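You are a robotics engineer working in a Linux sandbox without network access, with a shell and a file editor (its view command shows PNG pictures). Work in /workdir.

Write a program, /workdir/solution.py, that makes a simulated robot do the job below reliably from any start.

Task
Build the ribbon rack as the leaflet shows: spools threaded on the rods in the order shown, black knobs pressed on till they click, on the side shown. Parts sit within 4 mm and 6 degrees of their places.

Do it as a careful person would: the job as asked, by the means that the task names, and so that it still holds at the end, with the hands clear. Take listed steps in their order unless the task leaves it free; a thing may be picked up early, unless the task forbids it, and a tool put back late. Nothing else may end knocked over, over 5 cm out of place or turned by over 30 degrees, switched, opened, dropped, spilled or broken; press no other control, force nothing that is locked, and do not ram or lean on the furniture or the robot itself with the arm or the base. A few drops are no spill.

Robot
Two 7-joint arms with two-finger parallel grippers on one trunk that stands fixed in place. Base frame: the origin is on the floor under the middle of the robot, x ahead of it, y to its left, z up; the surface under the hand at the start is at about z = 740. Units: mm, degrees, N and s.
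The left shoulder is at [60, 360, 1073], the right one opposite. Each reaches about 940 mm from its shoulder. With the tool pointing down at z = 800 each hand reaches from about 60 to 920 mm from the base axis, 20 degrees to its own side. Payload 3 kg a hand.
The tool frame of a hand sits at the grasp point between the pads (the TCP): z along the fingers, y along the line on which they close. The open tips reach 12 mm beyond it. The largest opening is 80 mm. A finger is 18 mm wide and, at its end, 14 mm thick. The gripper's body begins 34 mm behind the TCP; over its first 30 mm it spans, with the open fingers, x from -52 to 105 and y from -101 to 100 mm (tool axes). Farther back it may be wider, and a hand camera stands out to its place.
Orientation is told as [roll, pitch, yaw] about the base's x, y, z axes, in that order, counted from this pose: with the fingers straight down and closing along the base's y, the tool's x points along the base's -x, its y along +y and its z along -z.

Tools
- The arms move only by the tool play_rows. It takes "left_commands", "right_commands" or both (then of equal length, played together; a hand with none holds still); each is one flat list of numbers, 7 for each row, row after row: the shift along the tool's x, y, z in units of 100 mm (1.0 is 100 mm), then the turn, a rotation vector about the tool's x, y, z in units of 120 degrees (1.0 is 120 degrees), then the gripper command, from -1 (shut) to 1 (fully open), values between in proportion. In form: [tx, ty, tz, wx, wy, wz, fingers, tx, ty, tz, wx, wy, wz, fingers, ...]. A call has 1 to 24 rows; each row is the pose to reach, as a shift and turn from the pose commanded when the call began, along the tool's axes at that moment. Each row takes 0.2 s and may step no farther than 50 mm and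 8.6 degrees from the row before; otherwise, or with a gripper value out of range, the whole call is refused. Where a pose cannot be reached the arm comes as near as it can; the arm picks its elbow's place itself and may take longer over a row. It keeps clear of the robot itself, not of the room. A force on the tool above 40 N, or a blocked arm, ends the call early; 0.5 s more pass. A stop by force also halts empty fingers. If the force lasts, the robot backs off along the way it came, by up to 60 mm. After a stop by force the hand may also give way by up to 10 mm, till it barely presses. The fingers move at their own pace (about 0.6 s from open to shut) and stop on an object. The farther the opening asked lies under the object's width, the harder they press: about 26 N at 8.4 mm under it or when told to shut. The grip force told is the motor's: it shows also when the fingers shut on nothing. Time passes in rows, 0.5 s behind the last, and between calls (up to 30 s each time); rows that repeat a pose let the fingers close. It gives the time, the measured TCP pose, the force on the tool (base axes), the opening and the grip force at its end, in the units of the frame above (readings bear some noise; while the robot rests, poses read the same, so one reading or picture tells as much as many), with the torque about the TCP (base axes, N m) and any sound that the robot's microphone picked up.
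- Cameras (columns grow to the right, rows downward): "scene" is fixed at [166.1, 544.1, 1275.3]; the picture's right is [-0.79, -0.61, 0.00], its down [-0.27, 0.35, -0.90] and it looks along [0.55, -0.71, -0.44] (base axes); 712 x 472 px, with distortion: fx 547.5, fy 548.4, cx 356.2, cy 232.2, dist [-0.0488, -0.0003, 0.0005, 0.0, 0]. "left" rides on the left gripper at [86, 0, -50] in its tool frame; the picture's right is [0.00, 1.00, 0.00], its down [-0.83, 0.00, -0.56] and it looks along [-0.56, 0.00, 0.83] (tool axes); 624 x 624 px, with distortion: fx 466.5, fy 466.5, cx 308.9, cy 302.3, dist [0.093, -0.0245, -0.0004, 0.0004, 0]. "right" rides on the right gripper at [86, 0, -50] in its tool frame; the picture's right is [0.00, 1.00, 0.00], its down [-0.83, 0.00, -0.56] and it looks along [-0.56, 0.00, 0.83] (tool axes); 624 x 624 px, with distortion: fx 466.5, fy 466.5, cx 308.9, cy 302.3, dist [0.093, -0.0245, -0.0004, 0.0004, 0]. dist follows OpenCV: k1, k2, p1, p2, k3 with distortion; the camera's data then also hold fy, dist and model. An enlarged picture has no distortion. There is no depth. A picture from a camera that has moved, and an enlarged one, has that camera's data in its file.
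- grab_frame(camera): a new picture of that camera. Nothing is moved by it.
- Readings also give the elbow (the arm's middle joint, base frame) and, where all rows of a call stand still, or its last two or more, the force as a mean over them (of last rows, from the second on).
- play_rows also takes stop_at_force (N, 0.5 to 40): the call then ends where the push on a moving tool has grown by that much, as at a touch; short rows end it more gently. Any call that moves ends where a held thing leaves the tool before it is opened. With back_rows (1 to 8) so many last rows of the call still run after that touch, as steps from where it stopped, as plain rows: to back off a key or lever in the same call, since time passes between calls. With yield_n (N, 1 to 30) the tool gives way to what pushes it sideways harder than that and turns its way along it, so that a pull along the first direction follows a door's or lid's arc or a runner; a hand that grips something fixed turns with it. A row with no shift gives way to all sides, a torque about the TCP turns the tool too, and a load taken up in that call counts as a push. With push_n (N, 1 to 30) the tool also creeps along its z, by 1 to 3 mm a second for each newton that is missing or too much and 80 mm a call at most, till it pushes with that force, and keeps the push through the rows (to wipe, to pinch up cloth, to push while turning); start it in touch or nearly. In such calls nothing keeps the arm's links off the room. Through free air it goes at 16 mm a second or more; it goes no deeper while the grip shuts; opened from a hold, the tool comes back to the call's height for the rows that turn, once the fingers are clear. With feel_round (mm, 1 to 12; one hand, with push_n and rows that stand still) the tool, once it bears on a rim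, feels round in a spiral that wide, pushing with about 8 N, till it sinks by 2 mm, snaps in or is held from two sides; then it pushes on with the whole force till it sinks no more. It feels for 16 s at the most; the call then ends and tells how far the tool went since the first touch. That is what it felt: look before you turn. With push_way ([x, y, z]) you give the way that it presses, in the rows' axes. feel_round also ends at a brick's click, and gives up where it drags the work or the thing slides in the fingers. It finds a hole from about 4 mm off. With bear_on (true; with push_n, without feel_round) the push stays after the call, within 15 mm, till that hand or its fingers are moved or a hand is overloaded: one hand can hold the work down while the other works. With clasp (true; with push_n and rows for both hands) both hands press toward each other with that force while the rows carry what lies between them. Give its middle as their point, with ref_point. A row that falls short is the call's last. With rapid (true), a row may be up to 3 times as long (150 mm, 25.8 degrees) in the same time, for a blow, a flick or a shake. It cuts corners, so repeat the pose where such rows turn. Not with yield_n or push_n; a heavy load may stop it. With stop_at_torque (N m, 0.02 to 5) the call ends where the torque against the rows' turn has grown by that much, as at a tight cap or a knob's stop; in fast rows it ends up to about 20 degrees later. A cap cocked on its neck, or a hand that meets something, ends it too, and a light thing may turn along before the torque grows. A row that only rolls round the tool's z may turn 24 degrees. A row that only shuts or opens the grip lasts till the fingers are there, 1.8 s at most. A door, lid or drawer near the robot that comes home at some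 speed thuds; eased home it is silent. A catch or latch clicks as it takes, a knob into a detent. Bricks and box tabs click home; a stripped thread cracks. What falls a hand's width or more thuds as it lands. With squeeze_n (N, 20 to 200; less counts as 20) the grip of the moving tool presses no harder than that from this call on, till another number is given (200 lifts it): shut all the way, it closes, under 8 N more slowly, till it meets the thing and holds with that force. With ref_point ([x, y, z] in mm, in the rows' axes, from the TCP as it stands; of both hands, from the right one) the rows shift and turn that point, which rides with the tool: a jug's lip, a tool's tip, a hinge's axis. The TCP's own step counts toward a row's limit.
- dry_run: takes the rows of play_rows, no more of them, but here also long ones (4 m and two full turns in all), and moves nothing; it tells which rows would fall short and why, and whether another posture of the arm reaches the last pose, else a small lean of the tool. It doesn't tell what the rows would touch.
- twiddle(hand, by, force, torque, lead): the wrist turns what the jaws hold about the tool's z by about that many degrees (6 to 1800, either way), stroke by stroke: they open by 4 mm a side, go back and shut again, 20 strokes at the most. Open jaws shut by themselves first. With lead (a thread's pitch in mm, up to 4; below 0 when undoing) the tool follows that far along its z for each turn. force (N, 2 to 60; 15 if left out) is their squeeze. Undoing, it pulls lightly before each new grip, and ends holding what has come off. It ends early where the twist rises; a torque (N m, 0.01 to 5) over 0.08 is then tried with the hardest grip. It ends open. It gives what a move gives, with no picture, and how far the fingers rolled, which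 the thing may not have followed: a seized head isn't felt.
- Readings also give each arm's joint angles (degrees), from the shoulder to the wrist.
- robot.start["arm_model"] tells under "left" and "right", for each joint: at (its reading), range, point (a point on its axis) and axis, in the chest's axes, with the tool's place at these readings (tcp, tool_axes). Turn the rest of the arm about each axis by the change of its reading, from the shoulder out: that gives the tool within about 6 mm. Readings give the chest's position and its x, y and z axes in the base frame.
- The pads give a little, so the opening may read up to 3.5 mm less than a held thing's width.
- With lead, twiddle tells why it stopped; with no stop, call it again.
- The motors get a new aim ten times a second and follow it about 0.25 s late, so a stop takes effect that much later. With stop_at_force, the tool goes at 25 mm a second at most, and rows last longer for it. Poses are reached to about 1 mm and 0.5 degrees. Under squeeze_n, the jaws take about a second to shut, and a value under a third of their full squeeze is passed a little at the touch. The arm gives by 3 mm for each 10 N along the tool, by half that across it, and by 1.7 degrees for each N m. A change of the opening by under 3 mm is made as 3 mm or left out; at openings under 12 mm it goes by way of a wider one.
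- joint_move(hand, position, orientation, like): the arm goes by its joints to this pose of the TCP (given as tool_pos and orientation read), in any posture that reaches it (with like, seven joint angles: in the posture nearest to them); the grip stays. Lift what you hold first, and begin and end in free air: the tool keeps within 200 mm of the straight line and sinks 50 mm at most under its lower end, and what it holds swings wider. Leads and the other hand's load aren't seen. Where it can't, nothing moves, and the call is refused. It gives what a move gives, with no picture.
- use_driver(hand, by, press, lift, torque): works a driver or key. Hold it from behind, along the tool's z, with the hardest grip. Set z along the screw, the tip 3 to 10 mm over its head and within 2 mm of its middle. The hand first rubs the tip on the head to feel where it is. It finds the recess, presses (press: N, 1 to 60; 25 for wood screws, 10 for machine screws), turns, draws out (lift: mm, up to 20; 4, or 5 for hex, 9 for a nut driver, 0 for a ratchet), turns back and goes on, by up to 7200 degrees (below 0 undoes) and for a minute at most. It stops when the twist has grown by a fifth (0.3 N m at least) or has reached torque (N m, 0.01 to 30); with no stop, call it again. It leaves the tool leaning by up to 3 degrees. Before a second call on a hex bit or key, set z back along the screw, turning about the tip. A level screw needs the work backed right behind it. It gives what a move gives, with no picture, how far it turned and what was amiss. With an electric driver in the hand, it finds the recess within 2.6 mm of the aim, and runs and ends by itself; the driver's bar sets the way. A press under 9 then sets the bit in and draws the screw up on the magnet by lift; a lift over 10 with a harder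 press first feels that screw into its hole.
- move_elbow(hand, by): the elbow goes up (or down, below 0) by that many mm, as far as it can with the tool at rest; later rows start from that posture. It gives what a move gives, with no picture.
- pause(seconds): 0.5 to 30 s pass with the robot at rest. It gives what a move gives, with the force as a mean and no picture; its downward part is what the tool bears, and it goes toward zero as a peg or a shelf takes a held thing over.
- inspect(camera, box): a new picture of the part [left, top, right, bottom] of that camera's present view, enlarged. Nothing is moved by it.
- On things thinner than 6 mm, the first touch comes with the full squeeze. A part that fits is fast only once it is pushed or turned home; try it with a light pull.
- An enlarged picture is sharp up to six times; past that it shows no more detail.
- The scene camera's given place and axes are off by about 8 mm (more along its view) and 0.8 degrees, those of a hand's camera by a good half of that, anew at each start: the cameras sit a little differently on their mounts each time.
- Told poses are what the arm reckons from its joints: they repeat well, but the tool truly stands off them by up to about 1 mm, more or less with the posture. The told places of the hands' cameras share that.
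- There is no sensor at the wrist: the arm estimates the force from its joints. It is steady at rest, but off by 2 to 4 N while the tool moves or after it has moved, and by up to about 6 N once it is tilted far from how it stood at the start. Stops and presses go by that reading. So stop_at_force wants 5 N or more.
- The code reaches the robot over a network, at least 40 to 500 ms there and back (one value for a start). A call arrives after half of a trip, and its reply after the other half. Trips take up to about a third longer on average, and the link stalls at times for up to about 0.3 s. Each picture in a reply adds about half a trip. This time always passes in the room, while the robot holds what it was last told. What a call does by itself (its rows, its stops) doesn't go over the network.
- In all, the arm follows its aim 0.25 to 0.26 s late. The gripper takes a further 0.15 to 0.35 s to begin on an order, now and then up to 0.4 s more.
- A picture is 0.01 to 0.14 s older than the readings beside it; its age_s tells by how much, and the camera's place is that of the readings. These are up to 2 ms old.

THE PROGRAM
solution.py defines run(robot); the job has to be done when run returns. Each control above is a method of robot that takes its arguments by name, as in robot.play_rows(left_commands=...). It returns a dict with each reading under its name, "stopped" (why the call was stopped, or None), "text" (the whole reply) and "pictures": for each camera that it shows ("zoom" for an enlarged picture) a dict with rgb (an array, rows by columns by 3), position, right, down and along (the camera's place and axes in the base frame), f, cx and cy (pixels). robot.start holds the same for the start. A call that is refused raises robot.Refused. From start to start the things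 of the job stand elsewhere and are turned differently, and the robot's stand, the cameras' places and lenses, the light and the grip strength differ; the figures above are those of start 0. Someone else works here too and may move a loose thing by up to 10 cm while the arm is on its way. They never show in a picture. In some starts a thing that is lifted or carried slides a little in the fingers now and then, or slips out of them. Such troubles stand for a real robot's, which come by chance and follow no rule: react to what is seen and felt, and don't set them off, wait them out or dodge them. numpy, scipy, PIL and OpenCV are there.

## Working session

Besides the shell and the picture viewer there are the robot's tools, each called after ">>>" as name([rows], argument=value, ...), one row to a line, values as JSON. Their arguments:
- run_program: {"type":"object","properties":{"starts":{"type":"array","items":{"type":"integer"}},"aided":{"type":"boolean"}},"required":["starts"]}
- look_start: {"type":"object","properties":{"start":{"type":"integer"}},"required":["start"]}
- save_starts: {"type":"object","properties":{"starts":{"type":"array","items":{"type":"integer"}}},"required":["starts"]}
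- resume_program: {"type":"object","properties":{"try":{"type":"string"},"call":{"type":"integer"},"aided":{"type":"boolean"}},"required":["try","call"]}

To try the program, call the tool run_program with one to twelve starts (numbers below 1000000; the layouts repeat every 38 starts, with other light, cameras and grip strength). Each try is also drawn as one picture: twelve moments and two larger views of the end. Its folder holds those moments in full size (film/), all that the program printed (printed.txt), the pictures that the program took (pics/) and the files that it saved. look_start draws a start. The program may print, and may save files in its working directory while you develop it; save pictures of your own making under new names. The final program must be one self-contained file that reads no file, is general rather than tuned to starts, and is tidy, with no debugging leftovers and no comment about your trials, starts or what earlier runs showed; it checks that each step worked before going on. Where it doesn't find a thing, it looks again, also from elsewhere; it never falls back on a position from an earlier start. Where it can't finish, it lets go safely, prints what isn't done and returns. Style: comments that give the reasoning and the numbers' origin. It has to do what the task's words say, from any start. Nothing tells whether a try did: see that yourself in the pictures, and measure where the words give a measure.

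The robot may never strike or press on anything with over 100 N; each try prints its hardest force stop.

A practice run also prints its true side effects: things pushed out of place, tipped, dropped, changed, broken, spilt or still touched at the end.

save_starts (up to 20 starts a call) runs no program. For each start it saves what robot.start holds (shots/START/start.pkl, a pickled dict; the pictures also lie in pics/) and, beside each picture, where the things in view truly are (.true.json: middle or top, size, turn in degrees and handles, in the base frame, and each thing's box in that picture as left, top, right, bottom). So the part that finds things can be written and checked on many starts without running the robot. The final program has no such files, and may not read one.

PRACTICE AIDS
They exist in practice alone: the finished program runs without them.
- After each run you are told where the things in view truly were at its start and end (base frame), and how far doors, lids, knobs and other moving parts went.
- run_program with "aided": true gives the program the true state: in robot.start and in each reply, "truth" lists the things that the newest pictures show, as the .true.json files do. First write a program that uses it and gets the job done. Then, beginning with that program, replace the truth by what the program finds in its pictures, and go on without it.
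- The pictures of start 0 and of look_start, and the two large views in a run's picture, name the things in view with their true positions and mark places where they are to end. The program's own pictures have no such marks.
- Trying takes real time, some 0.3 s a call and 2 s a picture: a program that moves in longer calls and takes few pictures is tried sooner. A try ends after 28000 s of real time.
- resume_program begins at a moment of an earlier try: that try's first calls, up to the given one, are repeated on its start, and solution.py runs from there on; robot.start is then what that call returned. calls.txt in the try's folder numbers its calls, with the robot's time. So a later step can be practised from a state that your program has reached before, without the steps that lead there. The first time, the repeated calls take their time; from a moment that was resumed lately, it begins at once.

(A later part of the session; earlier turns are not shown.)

```bash
cd /workdir && cat src/p3_arm.py src/p5_ways.py
```

```text
# --------------------------------------------------------------------------
# An arm: its shape, its postures and its moves
# --------------------------------------------------------------------------

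# The links with all joints at zero, as arm_model gives them: shoulder to elbow,
# elbow to wrist, wrist to TCP.  The joints turn about z, y, z, y, z, y, z.
UPPER_ARM = np.array([82.5, 0, 316])
FOREARM = np.array([-82.5, 0, 384])
WRIST_TO_TCP = np.array([-88.0, 0, 207])
LEAST_ELBOW_BEND = 38      # at 27 degrees the arm is stretched and loses a direction
LIMIT_MARGIN = 4

# The hand in the tool's frame, from the robot's description and pictures of the hand.
SOLIDS['finger'] = [
    Solid(box((-9, 9), (0, 14), (-7, 12))),
    Solid(np.vstack([box((-9, 9), (4, 14), (-7,)), box((-11, 11), (4, 26), (-24, -34))]))]
FINGER_SKIN = np.vstack([solid.skin(4) for solid in SOLIDS['finger']])
HAND_SKIN = np.vstack([Solid(corners).skin(8) for corners in (
    np.vstack([box((-21, 21), (-101, 101), (-34,)), box((-32, 32), (-103, 103), (-80, -126))]),
    box((-52, -20), (-19, 19), (-41, -84)),
    [(x, y, z) for x, z in ((106, -50), (92, -44), (73, -62), (86, -84), (108, -70), (25, -104),
                            (25, -86)) for y in (-18, 18)])])
# The camera in the tool's frame: x to the picture's right, y down, z along its view.
CAMERA = shift(86, 0, -50) @ turn('y', -34.2) @ turn('z', 90)
OPEN = 80.0
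HAND_BALLS = 5
TRUNK_FRONT = 130.0


def finger_skin(gap):
    right = FINGER_SKIN + [0, gap / 2, 0]
    return np.vstack([right, right * [1, -1, 1]])


def hand_clearance(tool, gap, things):
    return min(clearance(carry(tool, skin), 0, things) for skin in (finger_skin(gap), HAND_SKIN))


class Arm:
    def __init__(self, robot, side):
        self.robot, self.side = robot, side
        model = robot.start['arm_model'][side]
        self.shoulder = np.add(robot.start['chest position'], model['point'][0])
        self.limits = np.array(model['range'])
        sign = np.sign(model['axis'][0][2])      # the left arm's z joints count the other way
        self.signs = np.array([sign, 1, sign, 1, sign, 1, sign])
        self.note(robot.start)
        self.asked_gap = OPEN
        self.held = None             # the thing in the fingers
        self.in_hand = None          # its pose in the tool's frame
        self.grip = None             # the grip by which it was taken
        self.mount = np.zeros(6)     # how the camera truly sits against its told place
        self.offsets = []            # the TCP as pictures tell it, less the TCP as moves tell it
        self.outward = np.sign(self.shoulder[1])
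        self.parked = self.posture_over(300 * self.outward)

    # ---- readings

    def note(self, reading, aim=None):
        """Rows count from the last aim; where that was not reached, from the hand's own pose."""
        self.reading = reading
        R = Rotation.from_euler('xyz', reading[self.side + '_orientation'], degrees=True)
        self.tool = pose(R.as_matrix(), reading[self.side + '_tool_pos']) @ FINGERS_DOWN
        short = reading['stopped'] or any('out of reach' in key for key in reading)
        self.aim = self.tool if aim is None or short else aim

    @property
    def joints(self):
        return np.array(self.reading[self.side + '_joint angles'])

    @property
    def gap(self):
        return self.reading[self.side + '_finger_gap']

    @property
    def force(self):
        return np.array(self.reading[self.side + '_force'])

    # ---- kinematics

    def links(self, joints):
        """The tool's pose, and each joint's frame and a point on its axis."""
        frames, R = [], np.eye(3)
        for i, angle in enumerate(np.radians(joints * self.signs)):
            R = R @ axis_rotation(1 if i % 2 else 2, angle)
            frames.append(R)
        elbow = self.shoulder + frames[2] @ UPPER_ARM
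        wrist = elbow + frames[3] @ FOREARM
        tcp = wrist + frames[5] @ WRIST_TO_TCP
        return pose(R, tcp), frames, np.array([self.shoulder] * 3 + [elbow, wrist, wrist, tcp])

    def balls(self, joints):
        """The tool's pose, and balls (centres, radii) that cover the arm and, last, the hand."""
        tool, frames, points = self.links(joints)
        elbow, wrist = points[3], points[4]
        # The forearm's last third is a plate beside the wrist; a grip stands off the flange.
        parts = [(elbow, frames[3], [(0, 0, 0, 80), (-82, 0, 60, 65), (-82, 0, 140, 62)]),
                 (wrist, frames[4], [(0, -20, -180, 62), (0, -65, -120, 52), (0, -75, -60, 52),
                                     (0, -75, 0, 55), (0, 0, 0, 60)]),
                 (tool[:3, 3], tool[:3, :3], [(0, 0, -140, 50), (0, 0, -180, 50), (0, 0, -220, 54),
                                              (0, 0, -245, 50), (0, -65, -135, 32)]),
                 (tool[:3, 3], tool[:3, :3], [(0, -60, -80, 65), (0, 60, -80, 65), (0, 0, -80, 65),
                                              (80, 0, -70, 40), (0, 0, -10, 65)])]
        centres = np.vstack([p + np.array(balls)[:, :3] @ R.T for p, R, balls in parts])
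        return tool, centres, np.concatenate([np.array(balls)[:, 3] for _, _, balls in parts])

    def within_limits(self, joints):
        return ((joints > self.limits[:, 0] + LIMIT_MARGIN).all(-1)
                & (joints < self.limits[:, 1] - LIMIT_MARGIN).all(-1)
                & (joints[..., 3] > LEAST_ELBOW_BEND))

    def awkwardness(self, joints):
        """Low for an upright elbow, far from the joints' ends and from singular postures."""
        def short(value, wanted):
            return np.clip(1 - value / wanted, 0, None) ** 2
        room = np.minimum(joints - self.limits[:, 0], self.limits[:, 1] - joints)
        return (4 * short(room, 25).sum(-1) + 4 * short(joints[..., 3] - 27, 35)
                + 4 * short(np.abs(joints[..., 5]), 30)
                + (joints[..., 2] / 70) ** 2 + (joints[..., 4] / 160) ** 2)

    def postures(self, tool):
        """All postures that reach the pose, the least awkward first.

        With the last joint fixed the wrist's place is known, which gives the elbow's bend;
        the other joints follow in closed form, in two ways each for wrist and shoulder.
        """
        q7 = np.radians(np.arange(*self.limits[6], 1.5)) * self.signs[6]
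        R6 = tool[:3, :3] @ axis_rotation(2, -q7)
        reach = tool[:3, 3] - R6 @ WRIST_TO_TCP - self.shoulder
        upper, fore = np.linalg.norm(UPPER_ARM), np.linalg.norm(FOREARM)
        straight = np.radians(angle_between(UPPER_ARM, FOREARM))
        with np.errstate(invalid='ignore'):
            q4 = straight + np.arccos(((reach ** 2).sum(1) - upper ** 2 - fore ** 2) / (2 * upper * fore))
            in4 = axis_rotation(1, -q4) @ UPPER_ARM + FOREARM
            in6 = np.einsum('nji,nj->ni', R6, reach)
            first = np.arcsin(-in6[:, 1] / in4[:, 0])
        found = []
        for q5, flip in itertools.product((first, np.pi - first), (1, -1)):
            q6 = np.arctan2(in4[:, 0] * np.cos(q5), in4[:, 2]) - np.arctan2(in6[:, 0], in6[:, 2])
            R3 = R6 @ axis_rotation(1, -q6) @ axis_rotation(2, -q5) @ axis_rotation(1, -q4)
            q1 = np.arctan2(flip * R3[:, 1, 2], flip * R3[:, 0, 2])
            q2 = flip * np.arccos(np.clip(R3[:, 2, 2], -1, 1))
            q3 = np.arctan2(flip * R3[:, 2, 1], -flip * R3[:, 2, 0])
            found.append(np.c_[wrap(np.degrees(np.c_[q1, q2, q3, q4, q5, q6])), np.degrees(q7)])
        found = np.vstack(found) * self.signs
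        found = found[self.within_limits(found)]
        return found[np.argsort(self.awkwardness(found))]

    def posture_over(self, y):
        """A resting posture: the hand at this y, drawn back above the bench's front edge."""
        return self.postures(hand_pose((450, y, 1030), 0))[0]

    def choices(self, tool, near, count=5):
        """A few postures for the pose that differ well, easy ones near the given one first."""
        found = self.postures(tool)
        found = found[np.argsort(self.awkwardness(found) + (((found - near) / 150) ** 2).sum(1))]
        for _ in range(count):
            if len(found):
                yield found[0]
                found = found[np.abs(found - found[0]).max(1) > 20]

    def follow(self, joints, goal):
        """The posture in which straight rows from these joints arrive, or None.

        The robot's own solver moves the joints about as little as it can, and so does this.
        """
        for _ in range(40):
            tool, frames, points = self.links(joints)
            error = untwist(inv(tool) @ goal)
            size = max(np.linalg.norm(error[:3]) / 30, np.linalg.norm(error[3:]) / 8)
            if size < 0.005:
                return joints if self.within_limits(joints) else None
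            axes = np.array([R[:, 1 if i % 2 else 2] for i, R in enumerate(frames)])
            axes *= self.signs[:, None]
            rates = np.c_[np.radians(np.cross(axes, tool[:3, 3] - points)) @ tool[:3, :3],
                          axes @ tool[:3, :3]]
            step = np.linalg.lstsq(rates.T, error / max(size, 1), rcond=None)[0]
            joints = joints + step / max(np.abs(step).max() / 10, 1)
        return None

    # ---- moves

    def play(self, goal, step=45.0, gap=None, rest=0, **options):
        """Straight rows to a pose.  Returns why the robot stopped early, or None."""
        self.asked_gap = self.asked_gap if gap is None else float(np.clip(gap, 0, OPEN))
        while True:
            way = untwist(inv(self.aim) @ goal)
            count = int(max(np.linalg.norm(way[:3]) / step, np.linalg.norm(way[3:]) / 8)) + 1
            now = min(count, 24 - rest)
            parts = list(range(1, now + 1)) + [now] * rest
            rows = [[*(way[:3] * k / count / 100), *(way[3:] * k / count / 120),
                     2 * self.asked_gap / OPEN - 1] for k in parts]
            before = self.tool
            self.note(self.robot.play_rows(
                **{self.side + '_commands': np.ravel(rows).tolist()}, **options),
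                None if 'push_n' in options else self.aim @ twist(way * now / count))
            log('  rows', self.side, self.tool[:3, 3].round(1), 'err', untwist(inv(goal) @ self.tool).round(1), 'F', self.force, 'gap', self.gap, self.joints.round().astype(int), options or '', extras(self.reading))  #DBG
            if self.reading['stopped'] or now == count:
                return self.reading['stopped']
            if np.abs(untwist(inv(before) @ self.tool)).max() < 1:
                return 'out of reach'

    def glide(self, goal, **options):
        """A straight move that is meant to touch nothing."""
        stopped = self.play(goal, **options)
        if stopped or np.linalg.norm(self.tool[:3, 3] - goal[:3, 3]) > 8:
            raise Trouble(f'the {self.side} hand did not get through: {stopped or "out of reach"}')

    def settle(self, goal, within=0.35):
        """Glide to a pose, and once more by what the friction in the joints has left over."""
        self.glide(goal, step=25, rest=1)
        error = untwist(inv(goal) @ self.tool)
        if np.linalg.norm(error[:3]) > within or np.linalg.norm(error[3:]) > 0.7 * within:
            self.glide(goal, rest=1)

    def set_fingers(self, gap):
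        """Only the fingers move; such a row lasts till they are there."""
        self.asked_gap = float(np.clip(gap, 0, OPEN))
        self.note(self.robot.play_rows(
            **{self.side + '_commands': [0.0] * 6 + [2 * self.asked_gap / OPEN - 1]}), self.aim)
        log('  fingers', self.side, gap, '->', self.gap, 'grip', self.reading[self.side + '_grasp_force'], 'F', self.force, extras(self.reading))  #DBG

    def look(self):
        """A picture from the hand's camera; an enlarged one is free of distortion."""
        reply = self.robot.inspect(camera=self.side, box=[0, 0, 624, 624])
        picture = reply['pictures']['zoom']
        # The camera's told pose is finer than the tool's, but stands off it by a fixed bit.
        axes = Rotation.from_matrix(np.c_[picture['right'], picture['down'], picture['along']])
        seen = pose(axes.as_matrix(), picture['position']) @ inv(CAMERA)
        self.offsets.append(seen[:3, 3] - self.reading[self.side + '_tool_pos'])
        self.tool = shift(*-np.median(self.offsets, 0)) @ seen
        save_view(self, reply)  #DBG
        return View(self, picture)

    def swing(self, joints):
        """A move by the joints to a posture."""
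        tool = self.links(joints)[0]
        R = Rotation.from_matrix((tool @ FINGERS_DOWN)[:3, :3])
        try:
            self.note(self.robot.joint_move(
                hand=self.side, position=tool[:3, 3].tolist(),
                orientation=R.as_euler('xyz', degrees=True).tolist(), like=joints.tolist()), tool)
        except self.robot.Refused as refusal:
            raise Trouble(f'the {self.side} arm cannot go there: {refusal}') from None
        log('  swing', self.side, self.tool[:3, 3].round(1), 'err', untwist(inv(tool) @ self.tool).round(1), 'gap', self.gap, self.joints.round().astype(int), 'dq', np.abs(self.joints - joints).max().round(1), 't', self.reading['t'], extras(self.reading))  #DBG
        if self.reading['stopped']:
            raise Trouble(f'the {self.side} arm was stopped: {self.reading["stopped"]}')


# --------------------------------------------------------------------------
# Ways through the room
# --------------------------------------------------------------------------

# Roughly how far the hand travels per degree of each joint.
JOINT_LEVERS = np.array([14, 14, 10, 10, 6, 6, 3])
TRAVEL_GAP = 18.0      # the gap kept on the way, where the way's ends have that much


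def camera_pose(target, distance, yaw, slant):
    """The tool's pose that has the camera look at the target, slant degrees off straight down."""
    T = hand_pose((0, 0, 0), yaw, slant - 34.2)
    return shift(*(target - carry(T @ CAMERA, (0, 0, distance)))) @ T


class Ways:
    """Knows what stands where, and takes the arms past it."""

    def __init__(self, robot):
        self.robot = robot
        self.arms = [Arm(robot, 'left'), Arm(robot, 'right')]
        self.parts = []
        # Till the mat is seen, keep clear of the room wherever the robot may stand in it.
        self.furniture = [Thing(kind, flat_pose(725, y, MAT_Z, 0))
                          for y in (-150, 70) for kind in ('room', 'unseen')]
        self.random = np.random.default_rng(0)

    def things(self, *but):
        return [thing for thing in self.furniture + self.parts
                if thing not in but and not any(thing is arm.held for arm in self.arms)]

    def other(self, arm):
        return self.arms[arm is self.arms[0]]

    def arm_gap(self, arm, joints, things, other_joints=None):
        """The arm's gap to the things, to the trunk and to the other arm."""
        _, centres, radii = arm.balls(joints)
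        other = self.other(arm)
        _, its_centres, its_radii = other.balls(other.joints if other_joints is None else other_joints)
        between = np.linalg.norm(centres[:, None] - its_centres, axis=2) - radii[:, None] - its_radii
        links, hand = slice(0, -HAND_BALLS), slice(-HAND_BALLS, None)
        return min(clearance(centres[links], radii[links], things), between.min(),
                   (centres[hand, 0] - radii[hand]).min() - TRUNK_FRONT)

    def gap_at(self, arm, joints, things):
        """The gap around the arm, its hand and what that holds."""
        tool = arm.links(joints)[0]
        gap = min(self.arm_gap(arm, joints, things), hand_clearance(tool, arm.gap, things))
        if arm.held:
            gap = min(gap, clearance(carry(tool @ arm.in_hand, SKINS[arm.held.kind]), 0, things))
        return gap

    def is_free(self, arm, start, goal, things, margin):
        """Is the way free along which the joints turn evenly from one posture to the other?"""
        length, done = np.abs(goal - start) @ JOINT_LEVERS, 0.0
        while done < length:
            gap = self.gap_at(arm, start + (goal - start) * done / length, things)
            if gap < margin:
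                return False
            done += gap - margin + 10
        return True

    def route(self, arm, goal):
        """Postures that lead to the goal: directly, over the top, or by random detours."""
        things, start = self.things(), arm.joints
        margin = min(TRAVEL_GAP, *(self.gap_at(arm, q, things) - 3 for q in (start, goal)))
        if self.is_free(arm, start, goal, things, margin):
            return [goal]

        def lifts(joints):
            tool = arm.links(joints)[0]
            moved = (arm.follow(joints, shift(-back, 0, up) @ tool)
                     for back, up in ((0, 60), (30, 130), (60, 200), (120, 120), (140, 250)))
            return [q for q in moved if q is not None]

        stops = [start, goal] + lifts(start) + lifts(goal) + lifts((start + goal) / 2)
        known = {}
        for _ in range(8):
            stops = stops[:2] + [q for q in stops[2:] if arm.within_limits(q)
                                 and self.gap_at(arm, q, things) > margin]
            lengths = np.abs(np.array(stops)[:, None] - stops) @ JOINT_LEVERS + 150
            while True:      # check only those stretches that the shortest way would use
                before = dijkstra(lengths, indices=1, return_predecessors=True)[1]
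                if before[0] < 0:
                    break
                way = [0]
                while way[-1] != 1:
                    way.append(before[way[-1]])
                for i, j in zip(way, way[1:]):
                    if (i, j) not in known:
                        known[i, j] = known[j, i] = self.is_free(arm, stops[i], stops[j], things, margin)
                    if not known[i, j]:
                        lengths[i, j] = lengths[j, i] = np.inf
                        break
                else:
                    return [stops[i] for i in way[1:]]
            mixes = self.random.dirichlet([1, 1, 1], 12) @ [start, goal, arm.parked]
            stops += list(mixes + self.random.normal(0, 12, mixes.shape))
        raise Trouble(f'no free way for the {arm.side} arm')

    def travel(self, arm, goal):
        """Take the arm to a posture."""
        for stop in self.route(arm, goal):
            start = arm.joints
            # In short stretches joint_move has no cause to leave the way that was checked.
            count = int(np.abs(stop - start) @ JOINT_LEVERS / 1500) + 1
            for k in range(1, count + 1):
                if np.abs(stop - arm.joints).max() > 0.5:
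                    arm.swing(start + (stop - start) * k / count)

    def free_posture(self, arm, tool):
        """A posture for this pose that touches nothing and is near the present one, or None."""
        things = self.things()
        for joints in arm.choices(tool, arm.joints):
            if self.gap_at(arm, joints, things) > 10:
                return joints
        return None

    def go_to(self, arm, poses):
        """Go to the first of these poses that can be reached.  Tells whether there was one."""
        self.park(self.other(arm))
        for tool in poses:
            joints = self.free_posture(arm, tool)
            if joints is not None:
                self.travel(arm, joints)
                return True
        return False

    def park(self, arm):
        if np.abs(arm.joints - arm.parked).max() > 10:
            self.travel(arm, arm.parked)
```

```bash
cd /workdir && cat src/p4_vision.py
```

```text
# --------------------------------------------------------------------------
# Seeing: a known shape is found by laying its edges on those of a picture
# --------------------------------------------------------------------------

def loop(corners):
    return list(zip(corners, corners[1:] + corners[:1]))


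def rectangle(xs, ys, z):
    return loop([(xs[0], ys[0], z), (xs[1], ys[0], z), (xs[1], ys[1], z), (xs[0], ys[1], z)])


def board(outline):
    """The edges of a board 12 thick that is sawn to this outline."""
    faces = [loop([(x, y, z) for x, z in outline]) for y in (-6, 6)]
    return faces[0] + faces[1] + [((x, -6, z), (x, 6, z)) for x, z in outline]


def circles(rings):
    """Short chords stand for circles; they are set out so that their middles lie on them."""
    lines = []
    for radius, z in rings:
        count = int(12 + 1.5 * radius)
        lines += loop(list(ring(radius / np.cos(np.pi / count), z, count)))
    return lines


def sampled(lines, spacing):
    """Points along the lines, and the lines' directions there."""
    points, directions = [], []
    for a, b in np.array(lines, float):
        count = max(int(np.linalg.norm(b - a) / spacing), 1)
        points.append(a + np.outer((np.arange(count) + 0.5) / count, b - a))
        directions.append(np.tile(unit(b - a), (count, 1)))
    return np.vstack(points), np.vstack(directions)


PROFILES = {'knob': KNOB_PROFILE[1:-1], 'rod': ROD_PROFILE[1:-1],
            'spool': [(SPOOL_RADIUS, -10), (SPOOL_RADIUS, 10)],
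            'loaded rod': (KNOB_PROFILE[1:-1] + [(SPOOL_RADIUS, z) for z in range(33, 134, 20)]
                           + [(r, LOADED_LENGTH - z) for r, z in KNOB_PROFILE[-2:0:-1]])}
EDGES = {
    'layout': sampled(rectangle(MAT_X, MAT_Y, 0)
                      + sum((rectangle((x - 24, x + 24), (y - 24, y + 24), 9) for x, y in HOLDERS), []) * 3
                      + sum((rectangle((-99, 99), (y - 17.3, y + 17.3), 12) for y in STANDS), [])
                      + [np.add(line, (0, y, 0)) for line in board(SIDE_OUTLINE) for y in STANDS], 8),
    'base': sampled(sum((rectangle((-102, 102), (-85, 85), z) for z in (0, BASE_TOP)), [])
                    + sum((rectangle((-90.5, 90.5), (y - 6.5, y + 6.5), BASE_TOP)
                           for y in (-SLOT_Y, SLOT_Y)), []), 4),
    'side': sampled(board([(90, 13), (-90, 13)] + SIDE_OUTLINE), 3),
    # Long straight edges are everywhere, so a rail's ends count threefold.
    'rail': sampled([line for line in board([(-80, 0), (80, 0), (80, 20), (-80, 20)])
                     for _ in range(3 if line[0][0] == line[1][0] else 1)], 3),
    'spool': sampled(circles((r, z) for r in SPOOL_RINGS for z in (-10, 10)), 9),
    'knob': sampled(circles(PROFILES['knob']), 9),
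    'rod': sampled(circles(PROFILES['rod']), 9),
    'loaded rod': sampled(circles(PROFILES['loaded rod']), 9),
}


def flanks(profile, eye):
    """The straight parts of a turned thing's outline, as seen from the eye (in its frame)."""
    lines = []
    for (r0, z0), (r1, z1) in zip(profile, profile[1:]):
        if abs(z1 - z0) > 4:
            grazing = (r0 + (r1 - r0) * (eye[2] - z0) / (z1 - z0)) / (np.hypot(*eye[:2]) + 1e-9)
            for sign in (1, -1):
                a = np.arctan2(eye[1], eye[0]) + sign * np.arccos(np.clip(grazing, -1, 1))
                lines.append([(r * np.cos(a), r * np.sin(a), z) for r, z in ((r0, z0), (r1, z1))])
    return sampled(lines, 2)


class View:
    """A picture from a hand's camera."""

    def __init__(self, arm, picture):
        self.arm, self.tool = arm, arm.tool
        self.f, self.centre = picture['f'], np.array([picture['cx'], picture['cy']])
        self.image = cv2.GaussianBlur(np.float32(picture['rgb']), (0, 0), 0.8)
        self.size = np.array(self.image.shape[1::-1])
        self.fingers = [Thing('finger', self.tool @ turn('z', a) @ shift(y=arm.gap / 2))
                        for a in (0, 180)]

    @property
    def pose(self):
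        return self.tool @ CAMERA @ twist(self.arm.mount)

    def project(self, points):
        local = carry(inv(self.pose), points)
        return local[..., :2] / np.maximum(local[..., 2:], 1e-3) * self.f + self.centre

    def colours(self, pixels, image=None):
        """The picture's colours at a table of pixel positions."""
        return cv2.remap(self.image if image is None else image, np.float32(pixels), None,
                         cv2.INTER_LINEAR, borderMode=cv2.BORDER_REPLICATE)

    def colour(self, points):
        """The median colour of some points in the room."""
        return np.median(self.colours(self.project(points)[None])[0], 0)

    def hidden(self, points, things, grow):
        """Which points lie behind one of the things."""
        eye, found = self.pose[:3, 3], np.zeros(len(points), bool)
        rays = unit(points - eye)
        for thing in things:
            back = inv(thing.at)
            for solid in thing.solids:
                miss = np.linalg.norm(np.cross(rays, carry(thing.at, solid.middle) - eye), axis=1)
                near = np.flatnonzero((miss < solid.radius + 3 * abs(grow)) & ~found)
                if len(near):
                    found[near] = solid.blocks(carry(back, eye), carry(back, points[near]), grow)
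        return found

    def shows(self, points, things=()):
        """Which points are in the picture and not behind the fingers or these things."""
        pixels = self.project(points)
        inside = ((pixels > 6) & (pixels < self.size - 7)).all(1)
        # Stop short of the points, so that what they rest on does not count as hiding them.
        short = points[inside] + 4 * unit(self.pose[:3, 3] - points[inside])
        inside[inside] = ~self.hidden(short, [*self.fingers, *things], 0.8)
        return inside


class Edges:
    """The edges of a thing that a view should show, and where the picture has them."""

    def __init__(self, view, thing, others):
        self.view, self.thing = view, thing
        eye = view.pose[:3, 3]
        points, directions = EDGES[thing.kind]
        if thing.kind in PROFILES:
            more = flanks(PROFILES[thing.kind], carry(inv(thing.at), eye))
            points, directions = np.vstack([points, more[0]]), np.vstack([directions, more[1]])
        world, along = carry(thing.at, points), directions @ thing.at[:3, :3].T
        rays = unit(world - eye)
        across = np.cross(rays, along)
        keep = np.linalg.norm(across, axis=1) > 0.25           # not seen end-on
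        keep &= ~view.hidden(world - rays, [thing], -0.15)
        if thing.kind == 'knob':       # black on black: only its outline can be seen
            beside = [view.hidden(world + 50 * rays + side * unit(across), [thing], 0)
                      for side in (1, -1)]
            keep &= ~(beside[0] & beside[1])
        self.share = keep.sum()
        keep &= view.shows(world, [other for other in others if other is not thing])
        self.share = keep.sum() / max(self.share, 1)           # how much of it is in view
        self.points = points[keep]
        step = unit(view.project(world + 0.1 * along) - view.project(world))[keep]
        self.normals = step[:, ::-1] * [1, -1]
        self.found = self.pixels
        self.weights = np.zeros(len(self.points))

    @property
    def pixels(self):
        return self.view.project(carry(self.thing.at, self.points))

    @property
    def misses(self):
        """How far the picture's edges lie from the thing's, in pixels."""
        return ((self.found - self.pixels) * self.normals).sum(1)

    def rates(self, frame):
        """Pixels that each edge moves per mm or degree that the thing moves in this frame."""
        camera, world = self.view.pose, carry(self.thing.at, self.points)
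        local = carry(inv(camera), world)
        slope = (self.normals * local[:, :2]).sum(1) / local[:, 2]
        pull = np.c_[self.normals, -slope] * self.view.f / local[:, 2:] @ camera[:3, :3].T
        return np.c_[pull @ frame[:3, :3],
                     np.radians(np.cross(world - frame[:3, 3], pull)) @ frame[:3, :3]]

    def contrast(self, reach):
        """Across each edge, pixel by pixel: the step in colour as a share of the brightness."""
        lines = self.pixels[:, None] + self.normals[:, None] * np.arange(-reach - 1, reach + 2)[:, None]
        along = self.normals[:, None, ::-1] * [1.5, -1.5]
        left, middle, right = (self.view.colours(lines + k * along) for k in (-1, 0, 1))
        mean = (left + middle + right) / 3
        step = np.linalg.norm(mean[:, 2:] - mean[:, :-2], axis=2)
        step -= 0.5 * np.linalg.norm(left - right, axis=2)[:, 1:-1]     # an edge that runs another way
        return np.maximum(step, 0) / (mean.mean((1, 2))[:, None] + 40)

    def match(self, reach):
        """Pair each edge with the picture's nearest strong one."""
        steps = self.contrast(reach + 1)
        before, here, after = steps[:, :-2], steps[:, 1:-1], steps[:, 2:]
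        offsets = np.arange(-reach, reach + 1)
        merit = np.sqrt(here) * np.exp(-(offsets / reach) ** 2) * (here >= before) * (here > after)
        best = np.arange(len(steps)), merit.argmax(1)
        fine = (after - before)[best] / (2 * np.maximum(2 * here - before - after, 1e-6)[best])
        self.found = self.pixels + self.normals * (offsets[best[1]] + np.clip(fine, -0.5, 0.5))[:, None]
        self.weights = (merit[best] > 0) * np.clip((here[best] - 0.03) / 0.07, 0, 1)

    @property
    def support(self):
        """The share of the edges that the picture bears out, to 0.6 mm or a pixel and a bit."""
        if len(self.points) < 12:
            return 0.0
        pixels_per_mm = self.view.f / np.linalg.norm(self.thing.middle - self.view.pose[:3, 3])
        return np.mean(self.weights * (np.abs(self.misses) < max(1.2, 0.6 * pixels_per_mm)))


class Guess:
    """Where a thing is thought to be, give or take (x, y, z, and turns about them).

    The spread counts along the given frame's axes; by default along the thing's own, about
    its middle.
    """

    def __init__(self, thing, spread, frame=None):
        self.thing, self.spread = thing, np.array(spread, float)
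        self.frame = pose(thing.at[:3, :3], thing.middle) if frame is None else frame
        self.relative = inv(self.frame) @ thing.at
        self.change = np.zeros(6)

    @property
    def moved_frame(self):
        return shift(*(self.frame[:3, :3] @ self.change[:3])) @ self.frame

    def move(self, by):
        self.change = self.change + by
        self.thing.at = self.frame @ twist(self.change) @ self.relative


MOUNT_SPREAD = np.array([5, 5, 5, 0.6, 0.6, 0.6])      # as the robot's description gives it


def adjust(guesses, matches, arm=None):
    """Least squares: move the things, and the arm's camera if given, onto the matched edges."""
    spread = np.concatenate([guess.spread for guess in guesses] + [MOUNT_SPREAD] * (arm is not None))
    columns = {guess.thing: 6 * i for i, guess in enumerate(guesses)}
    for _ in range(4 if arm is None else 12):
        state = np.concatenate([g.change for g in guesses] + ([arm.mount] if arm else []))
        normal, right = np.diag(spread ** -2.0), -state / spread ** 2
        for edges in matches:
            at = columns[edges.thing]
            rates = np.zeros((len(edges.points), len(spread)))
            rates[:, at:at + 6] = edges.rates(guesses[at // 6].moved_frame)
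            if arm:
                rates[:, -6:] = -edges.rates(edges.view.pose)
            misses = edges.misses
            # Stray edges count little; neighbouring points err alike, hence 1.5 pixels.
            scale = max(0.5, 1.5 * np.median(np.abs(misses)))
            weighted = rates.T * edges.weights / (1 + (misses / scale) ** 2) / 1.5 ** 2
            normal, right = normal + weighted @ rates, right + weighted @ misses
        step = np.linalg.solve(normal, right)
        for i, guess in enumerate(guesses):
            guess.move(step[6 * i:6 * i + 6])
        if arm:
            arm.mount = arm.mount + step[-6:]


def search(guess, edges):
    """Try random moves within the guess's spread, ever more finely around the best."""
    rates = edges.rates(guess.moved_frame)
    blur = np.sqrt(((rates * guess.spread) ** 2).sum(1).mean())
    reach = int(min(3 * blur + 4, 150))
    steps = edges.contrast(reach)
    steps = np.float32(steps / (steps + 0.15))
    moves, width = np.zeros((1, 6)), guess.spread
    random = np.random.default_rng(0)
    while blur > 1:
        blur /= 2.5
        soft = cv2.GaussianBlur(steps, (0, 1), max(blur / 3, 0.5))
        moves = np.vstack([moves, moves[random.integers(len(moves), size=2500)]
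                           + random.normal(size=(2500, 6)) * width])
        at = np.clip(np.rint(moves @ rates.T) + reach, 0, 2 * reach).astype(int)
        merit = soft[np.arange(len(soft)), at].mean(1) - 0.004 * ((moves / guess.spread) ** 2).sum(1)
        moves, width = moves[np.argsort(-merit)[:40]], width / 2.5
    guess.move(moves[0])


def fit(thing, view, others, spread, frame=None):
    """Move the thing to where the view shows it, and return its matched edges."""
    guess = Guess(thing, spread, frame)
    for reach in (None, 5, 3, 2):
        edges = Edges(view, thing, others)
        if len(edges.points) < 12:
            break
        if reach is None:
            search(guess, edges)
        else:
            edges.match(reach)
            adjust([guess], [edges])
    return edges


class Plan:
    """A view redrawn from above at one level, over the part of the bench that it shows."""
    CELL = 1.5

    def __init__(self, view, level, known=()):
        eye = view.pose[:3, 3]
        coarse = np.stack(np.meshgrid(np.arange(400, 940, 3.0), np.arange(-640, 560, 3.0), [level],
                                      indexing='ij'), -1)[:, :, 0]
        # What is known already is left out, down to the mat.
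        deep = eye + (coarse - eye) * (eye[2] - MAT_Z) / (eye[2] - level)
        clear = view.shows(deep.reshape(-1, 3), known).reshape(coarse.shape[:2])
        left, top, width, height = cv2.boundingRect(cv2.dilate(np.uint8(clear), np.ones((21, 21))))
        part = slice(top, top + max(height, 1)), slice(left, left + max(width, 1))
        self.clear = clear[part].repeat(2, 0).repeat(2, 1)
        cells = np.dstack([*np.indices(self.clear.shape), np.zeros(self.clear.shape)])
        self.points = coarse[top, left] + self.CELL * cells
        pixels_per_cell = self.CELL * view.f / abs(eye[2] - level)
        self.image = view.colours(view.project(self.points),
                                  cv2.GaussianBlur(view.image, (0, 0), 0.3 * pixels_per_cell))

    def likely_places(self, kind, top, yaws, count):
        """Where the edges of a thing's upper face, at this height in its frame, fit best.

        An edge is written as a complex number with twice its direction, so that a plain
        correlation rewards edges that run the right way and punishes those across.
        """
        shade = np.log(self.image + 25)
        slope = cv2.Sobel(shade, cv2.CV_32F, 0, 1) + 1j * cv2.Sobel(shade, cv2.CV_32F, 1, 0)
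        field = -(slope ** 2).sum(2)
        field *= self.clear / (np.abs(field) + 0.25)
        field = cv2.GaussianBlur(np.float32(np.dstack([field.real, field.imag])), (0, 0), 0.8)
        points, directions = EDGES[kind]
        upper = np.abs(points[:, 2] - top) < (7 if kind == 'layout' else 0.1)
        half = int(np.hypot(*points[:, :2].T).max() / self.CELL) + 2
        merits = []
        for yaw in yaws:
            R = turn('z', yaw)
            at = np.rint(carry(R, points[upper])[:, :2] / self.CELL).astype(int) + half
            way = (carry(R, directions[upper])[:, :2] @ [1, 1j]) ** 2
            pattern = np.zeros((2 * half + 1, 2 * half + 1, 2), np.float32)
            np.add.at(pattern, tuple(at.T), np.c_[way.real, way.imag] / upper.sum())
            merits.append(sum(cv2.filter2D(field[..., k], -1, pattern[..., k],
                                           borderType=cv2.BORDER_CONSTANT) for k in (0, 1)))
        merit, turns = np.max(merits, 0), np.argmax(merits, 0)
        peaks = np.argwhere((merit == cv2.dilate(merit, np.ones((13, 13)))) & (merit > 0.05))
        peaks = sorted(map(tuple, peaks), key=lambda peak: -merit[peak])[:count]
        return [flat_pose(*(self.points[peak] - [0, 0, top]), yaws[turns[peak]]) for peak in peaks]

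    def dark_spots(self):
        """The middles of dark patches that are wide enough for a knob, the widest first."""
        brightness = self.image.max(2)
        dark = np.uint8(self.clear & (brightness < 0.55 * np.median(brightness)))
        width = cv2.GaussianBlur(cv2.distanceTransform(dark, cv2.DIST_L2, 3), (0, 0), 2) * self.CELL
        spots = []
        while width.max() > 4:
            peak = np.unravel_index(width.argmax(), width.shape)
            spots.append(self.points[peak])
            width[np.linalg.norm(self.points - spots[-1], axis=2) < 26] = 0
        return spots
```

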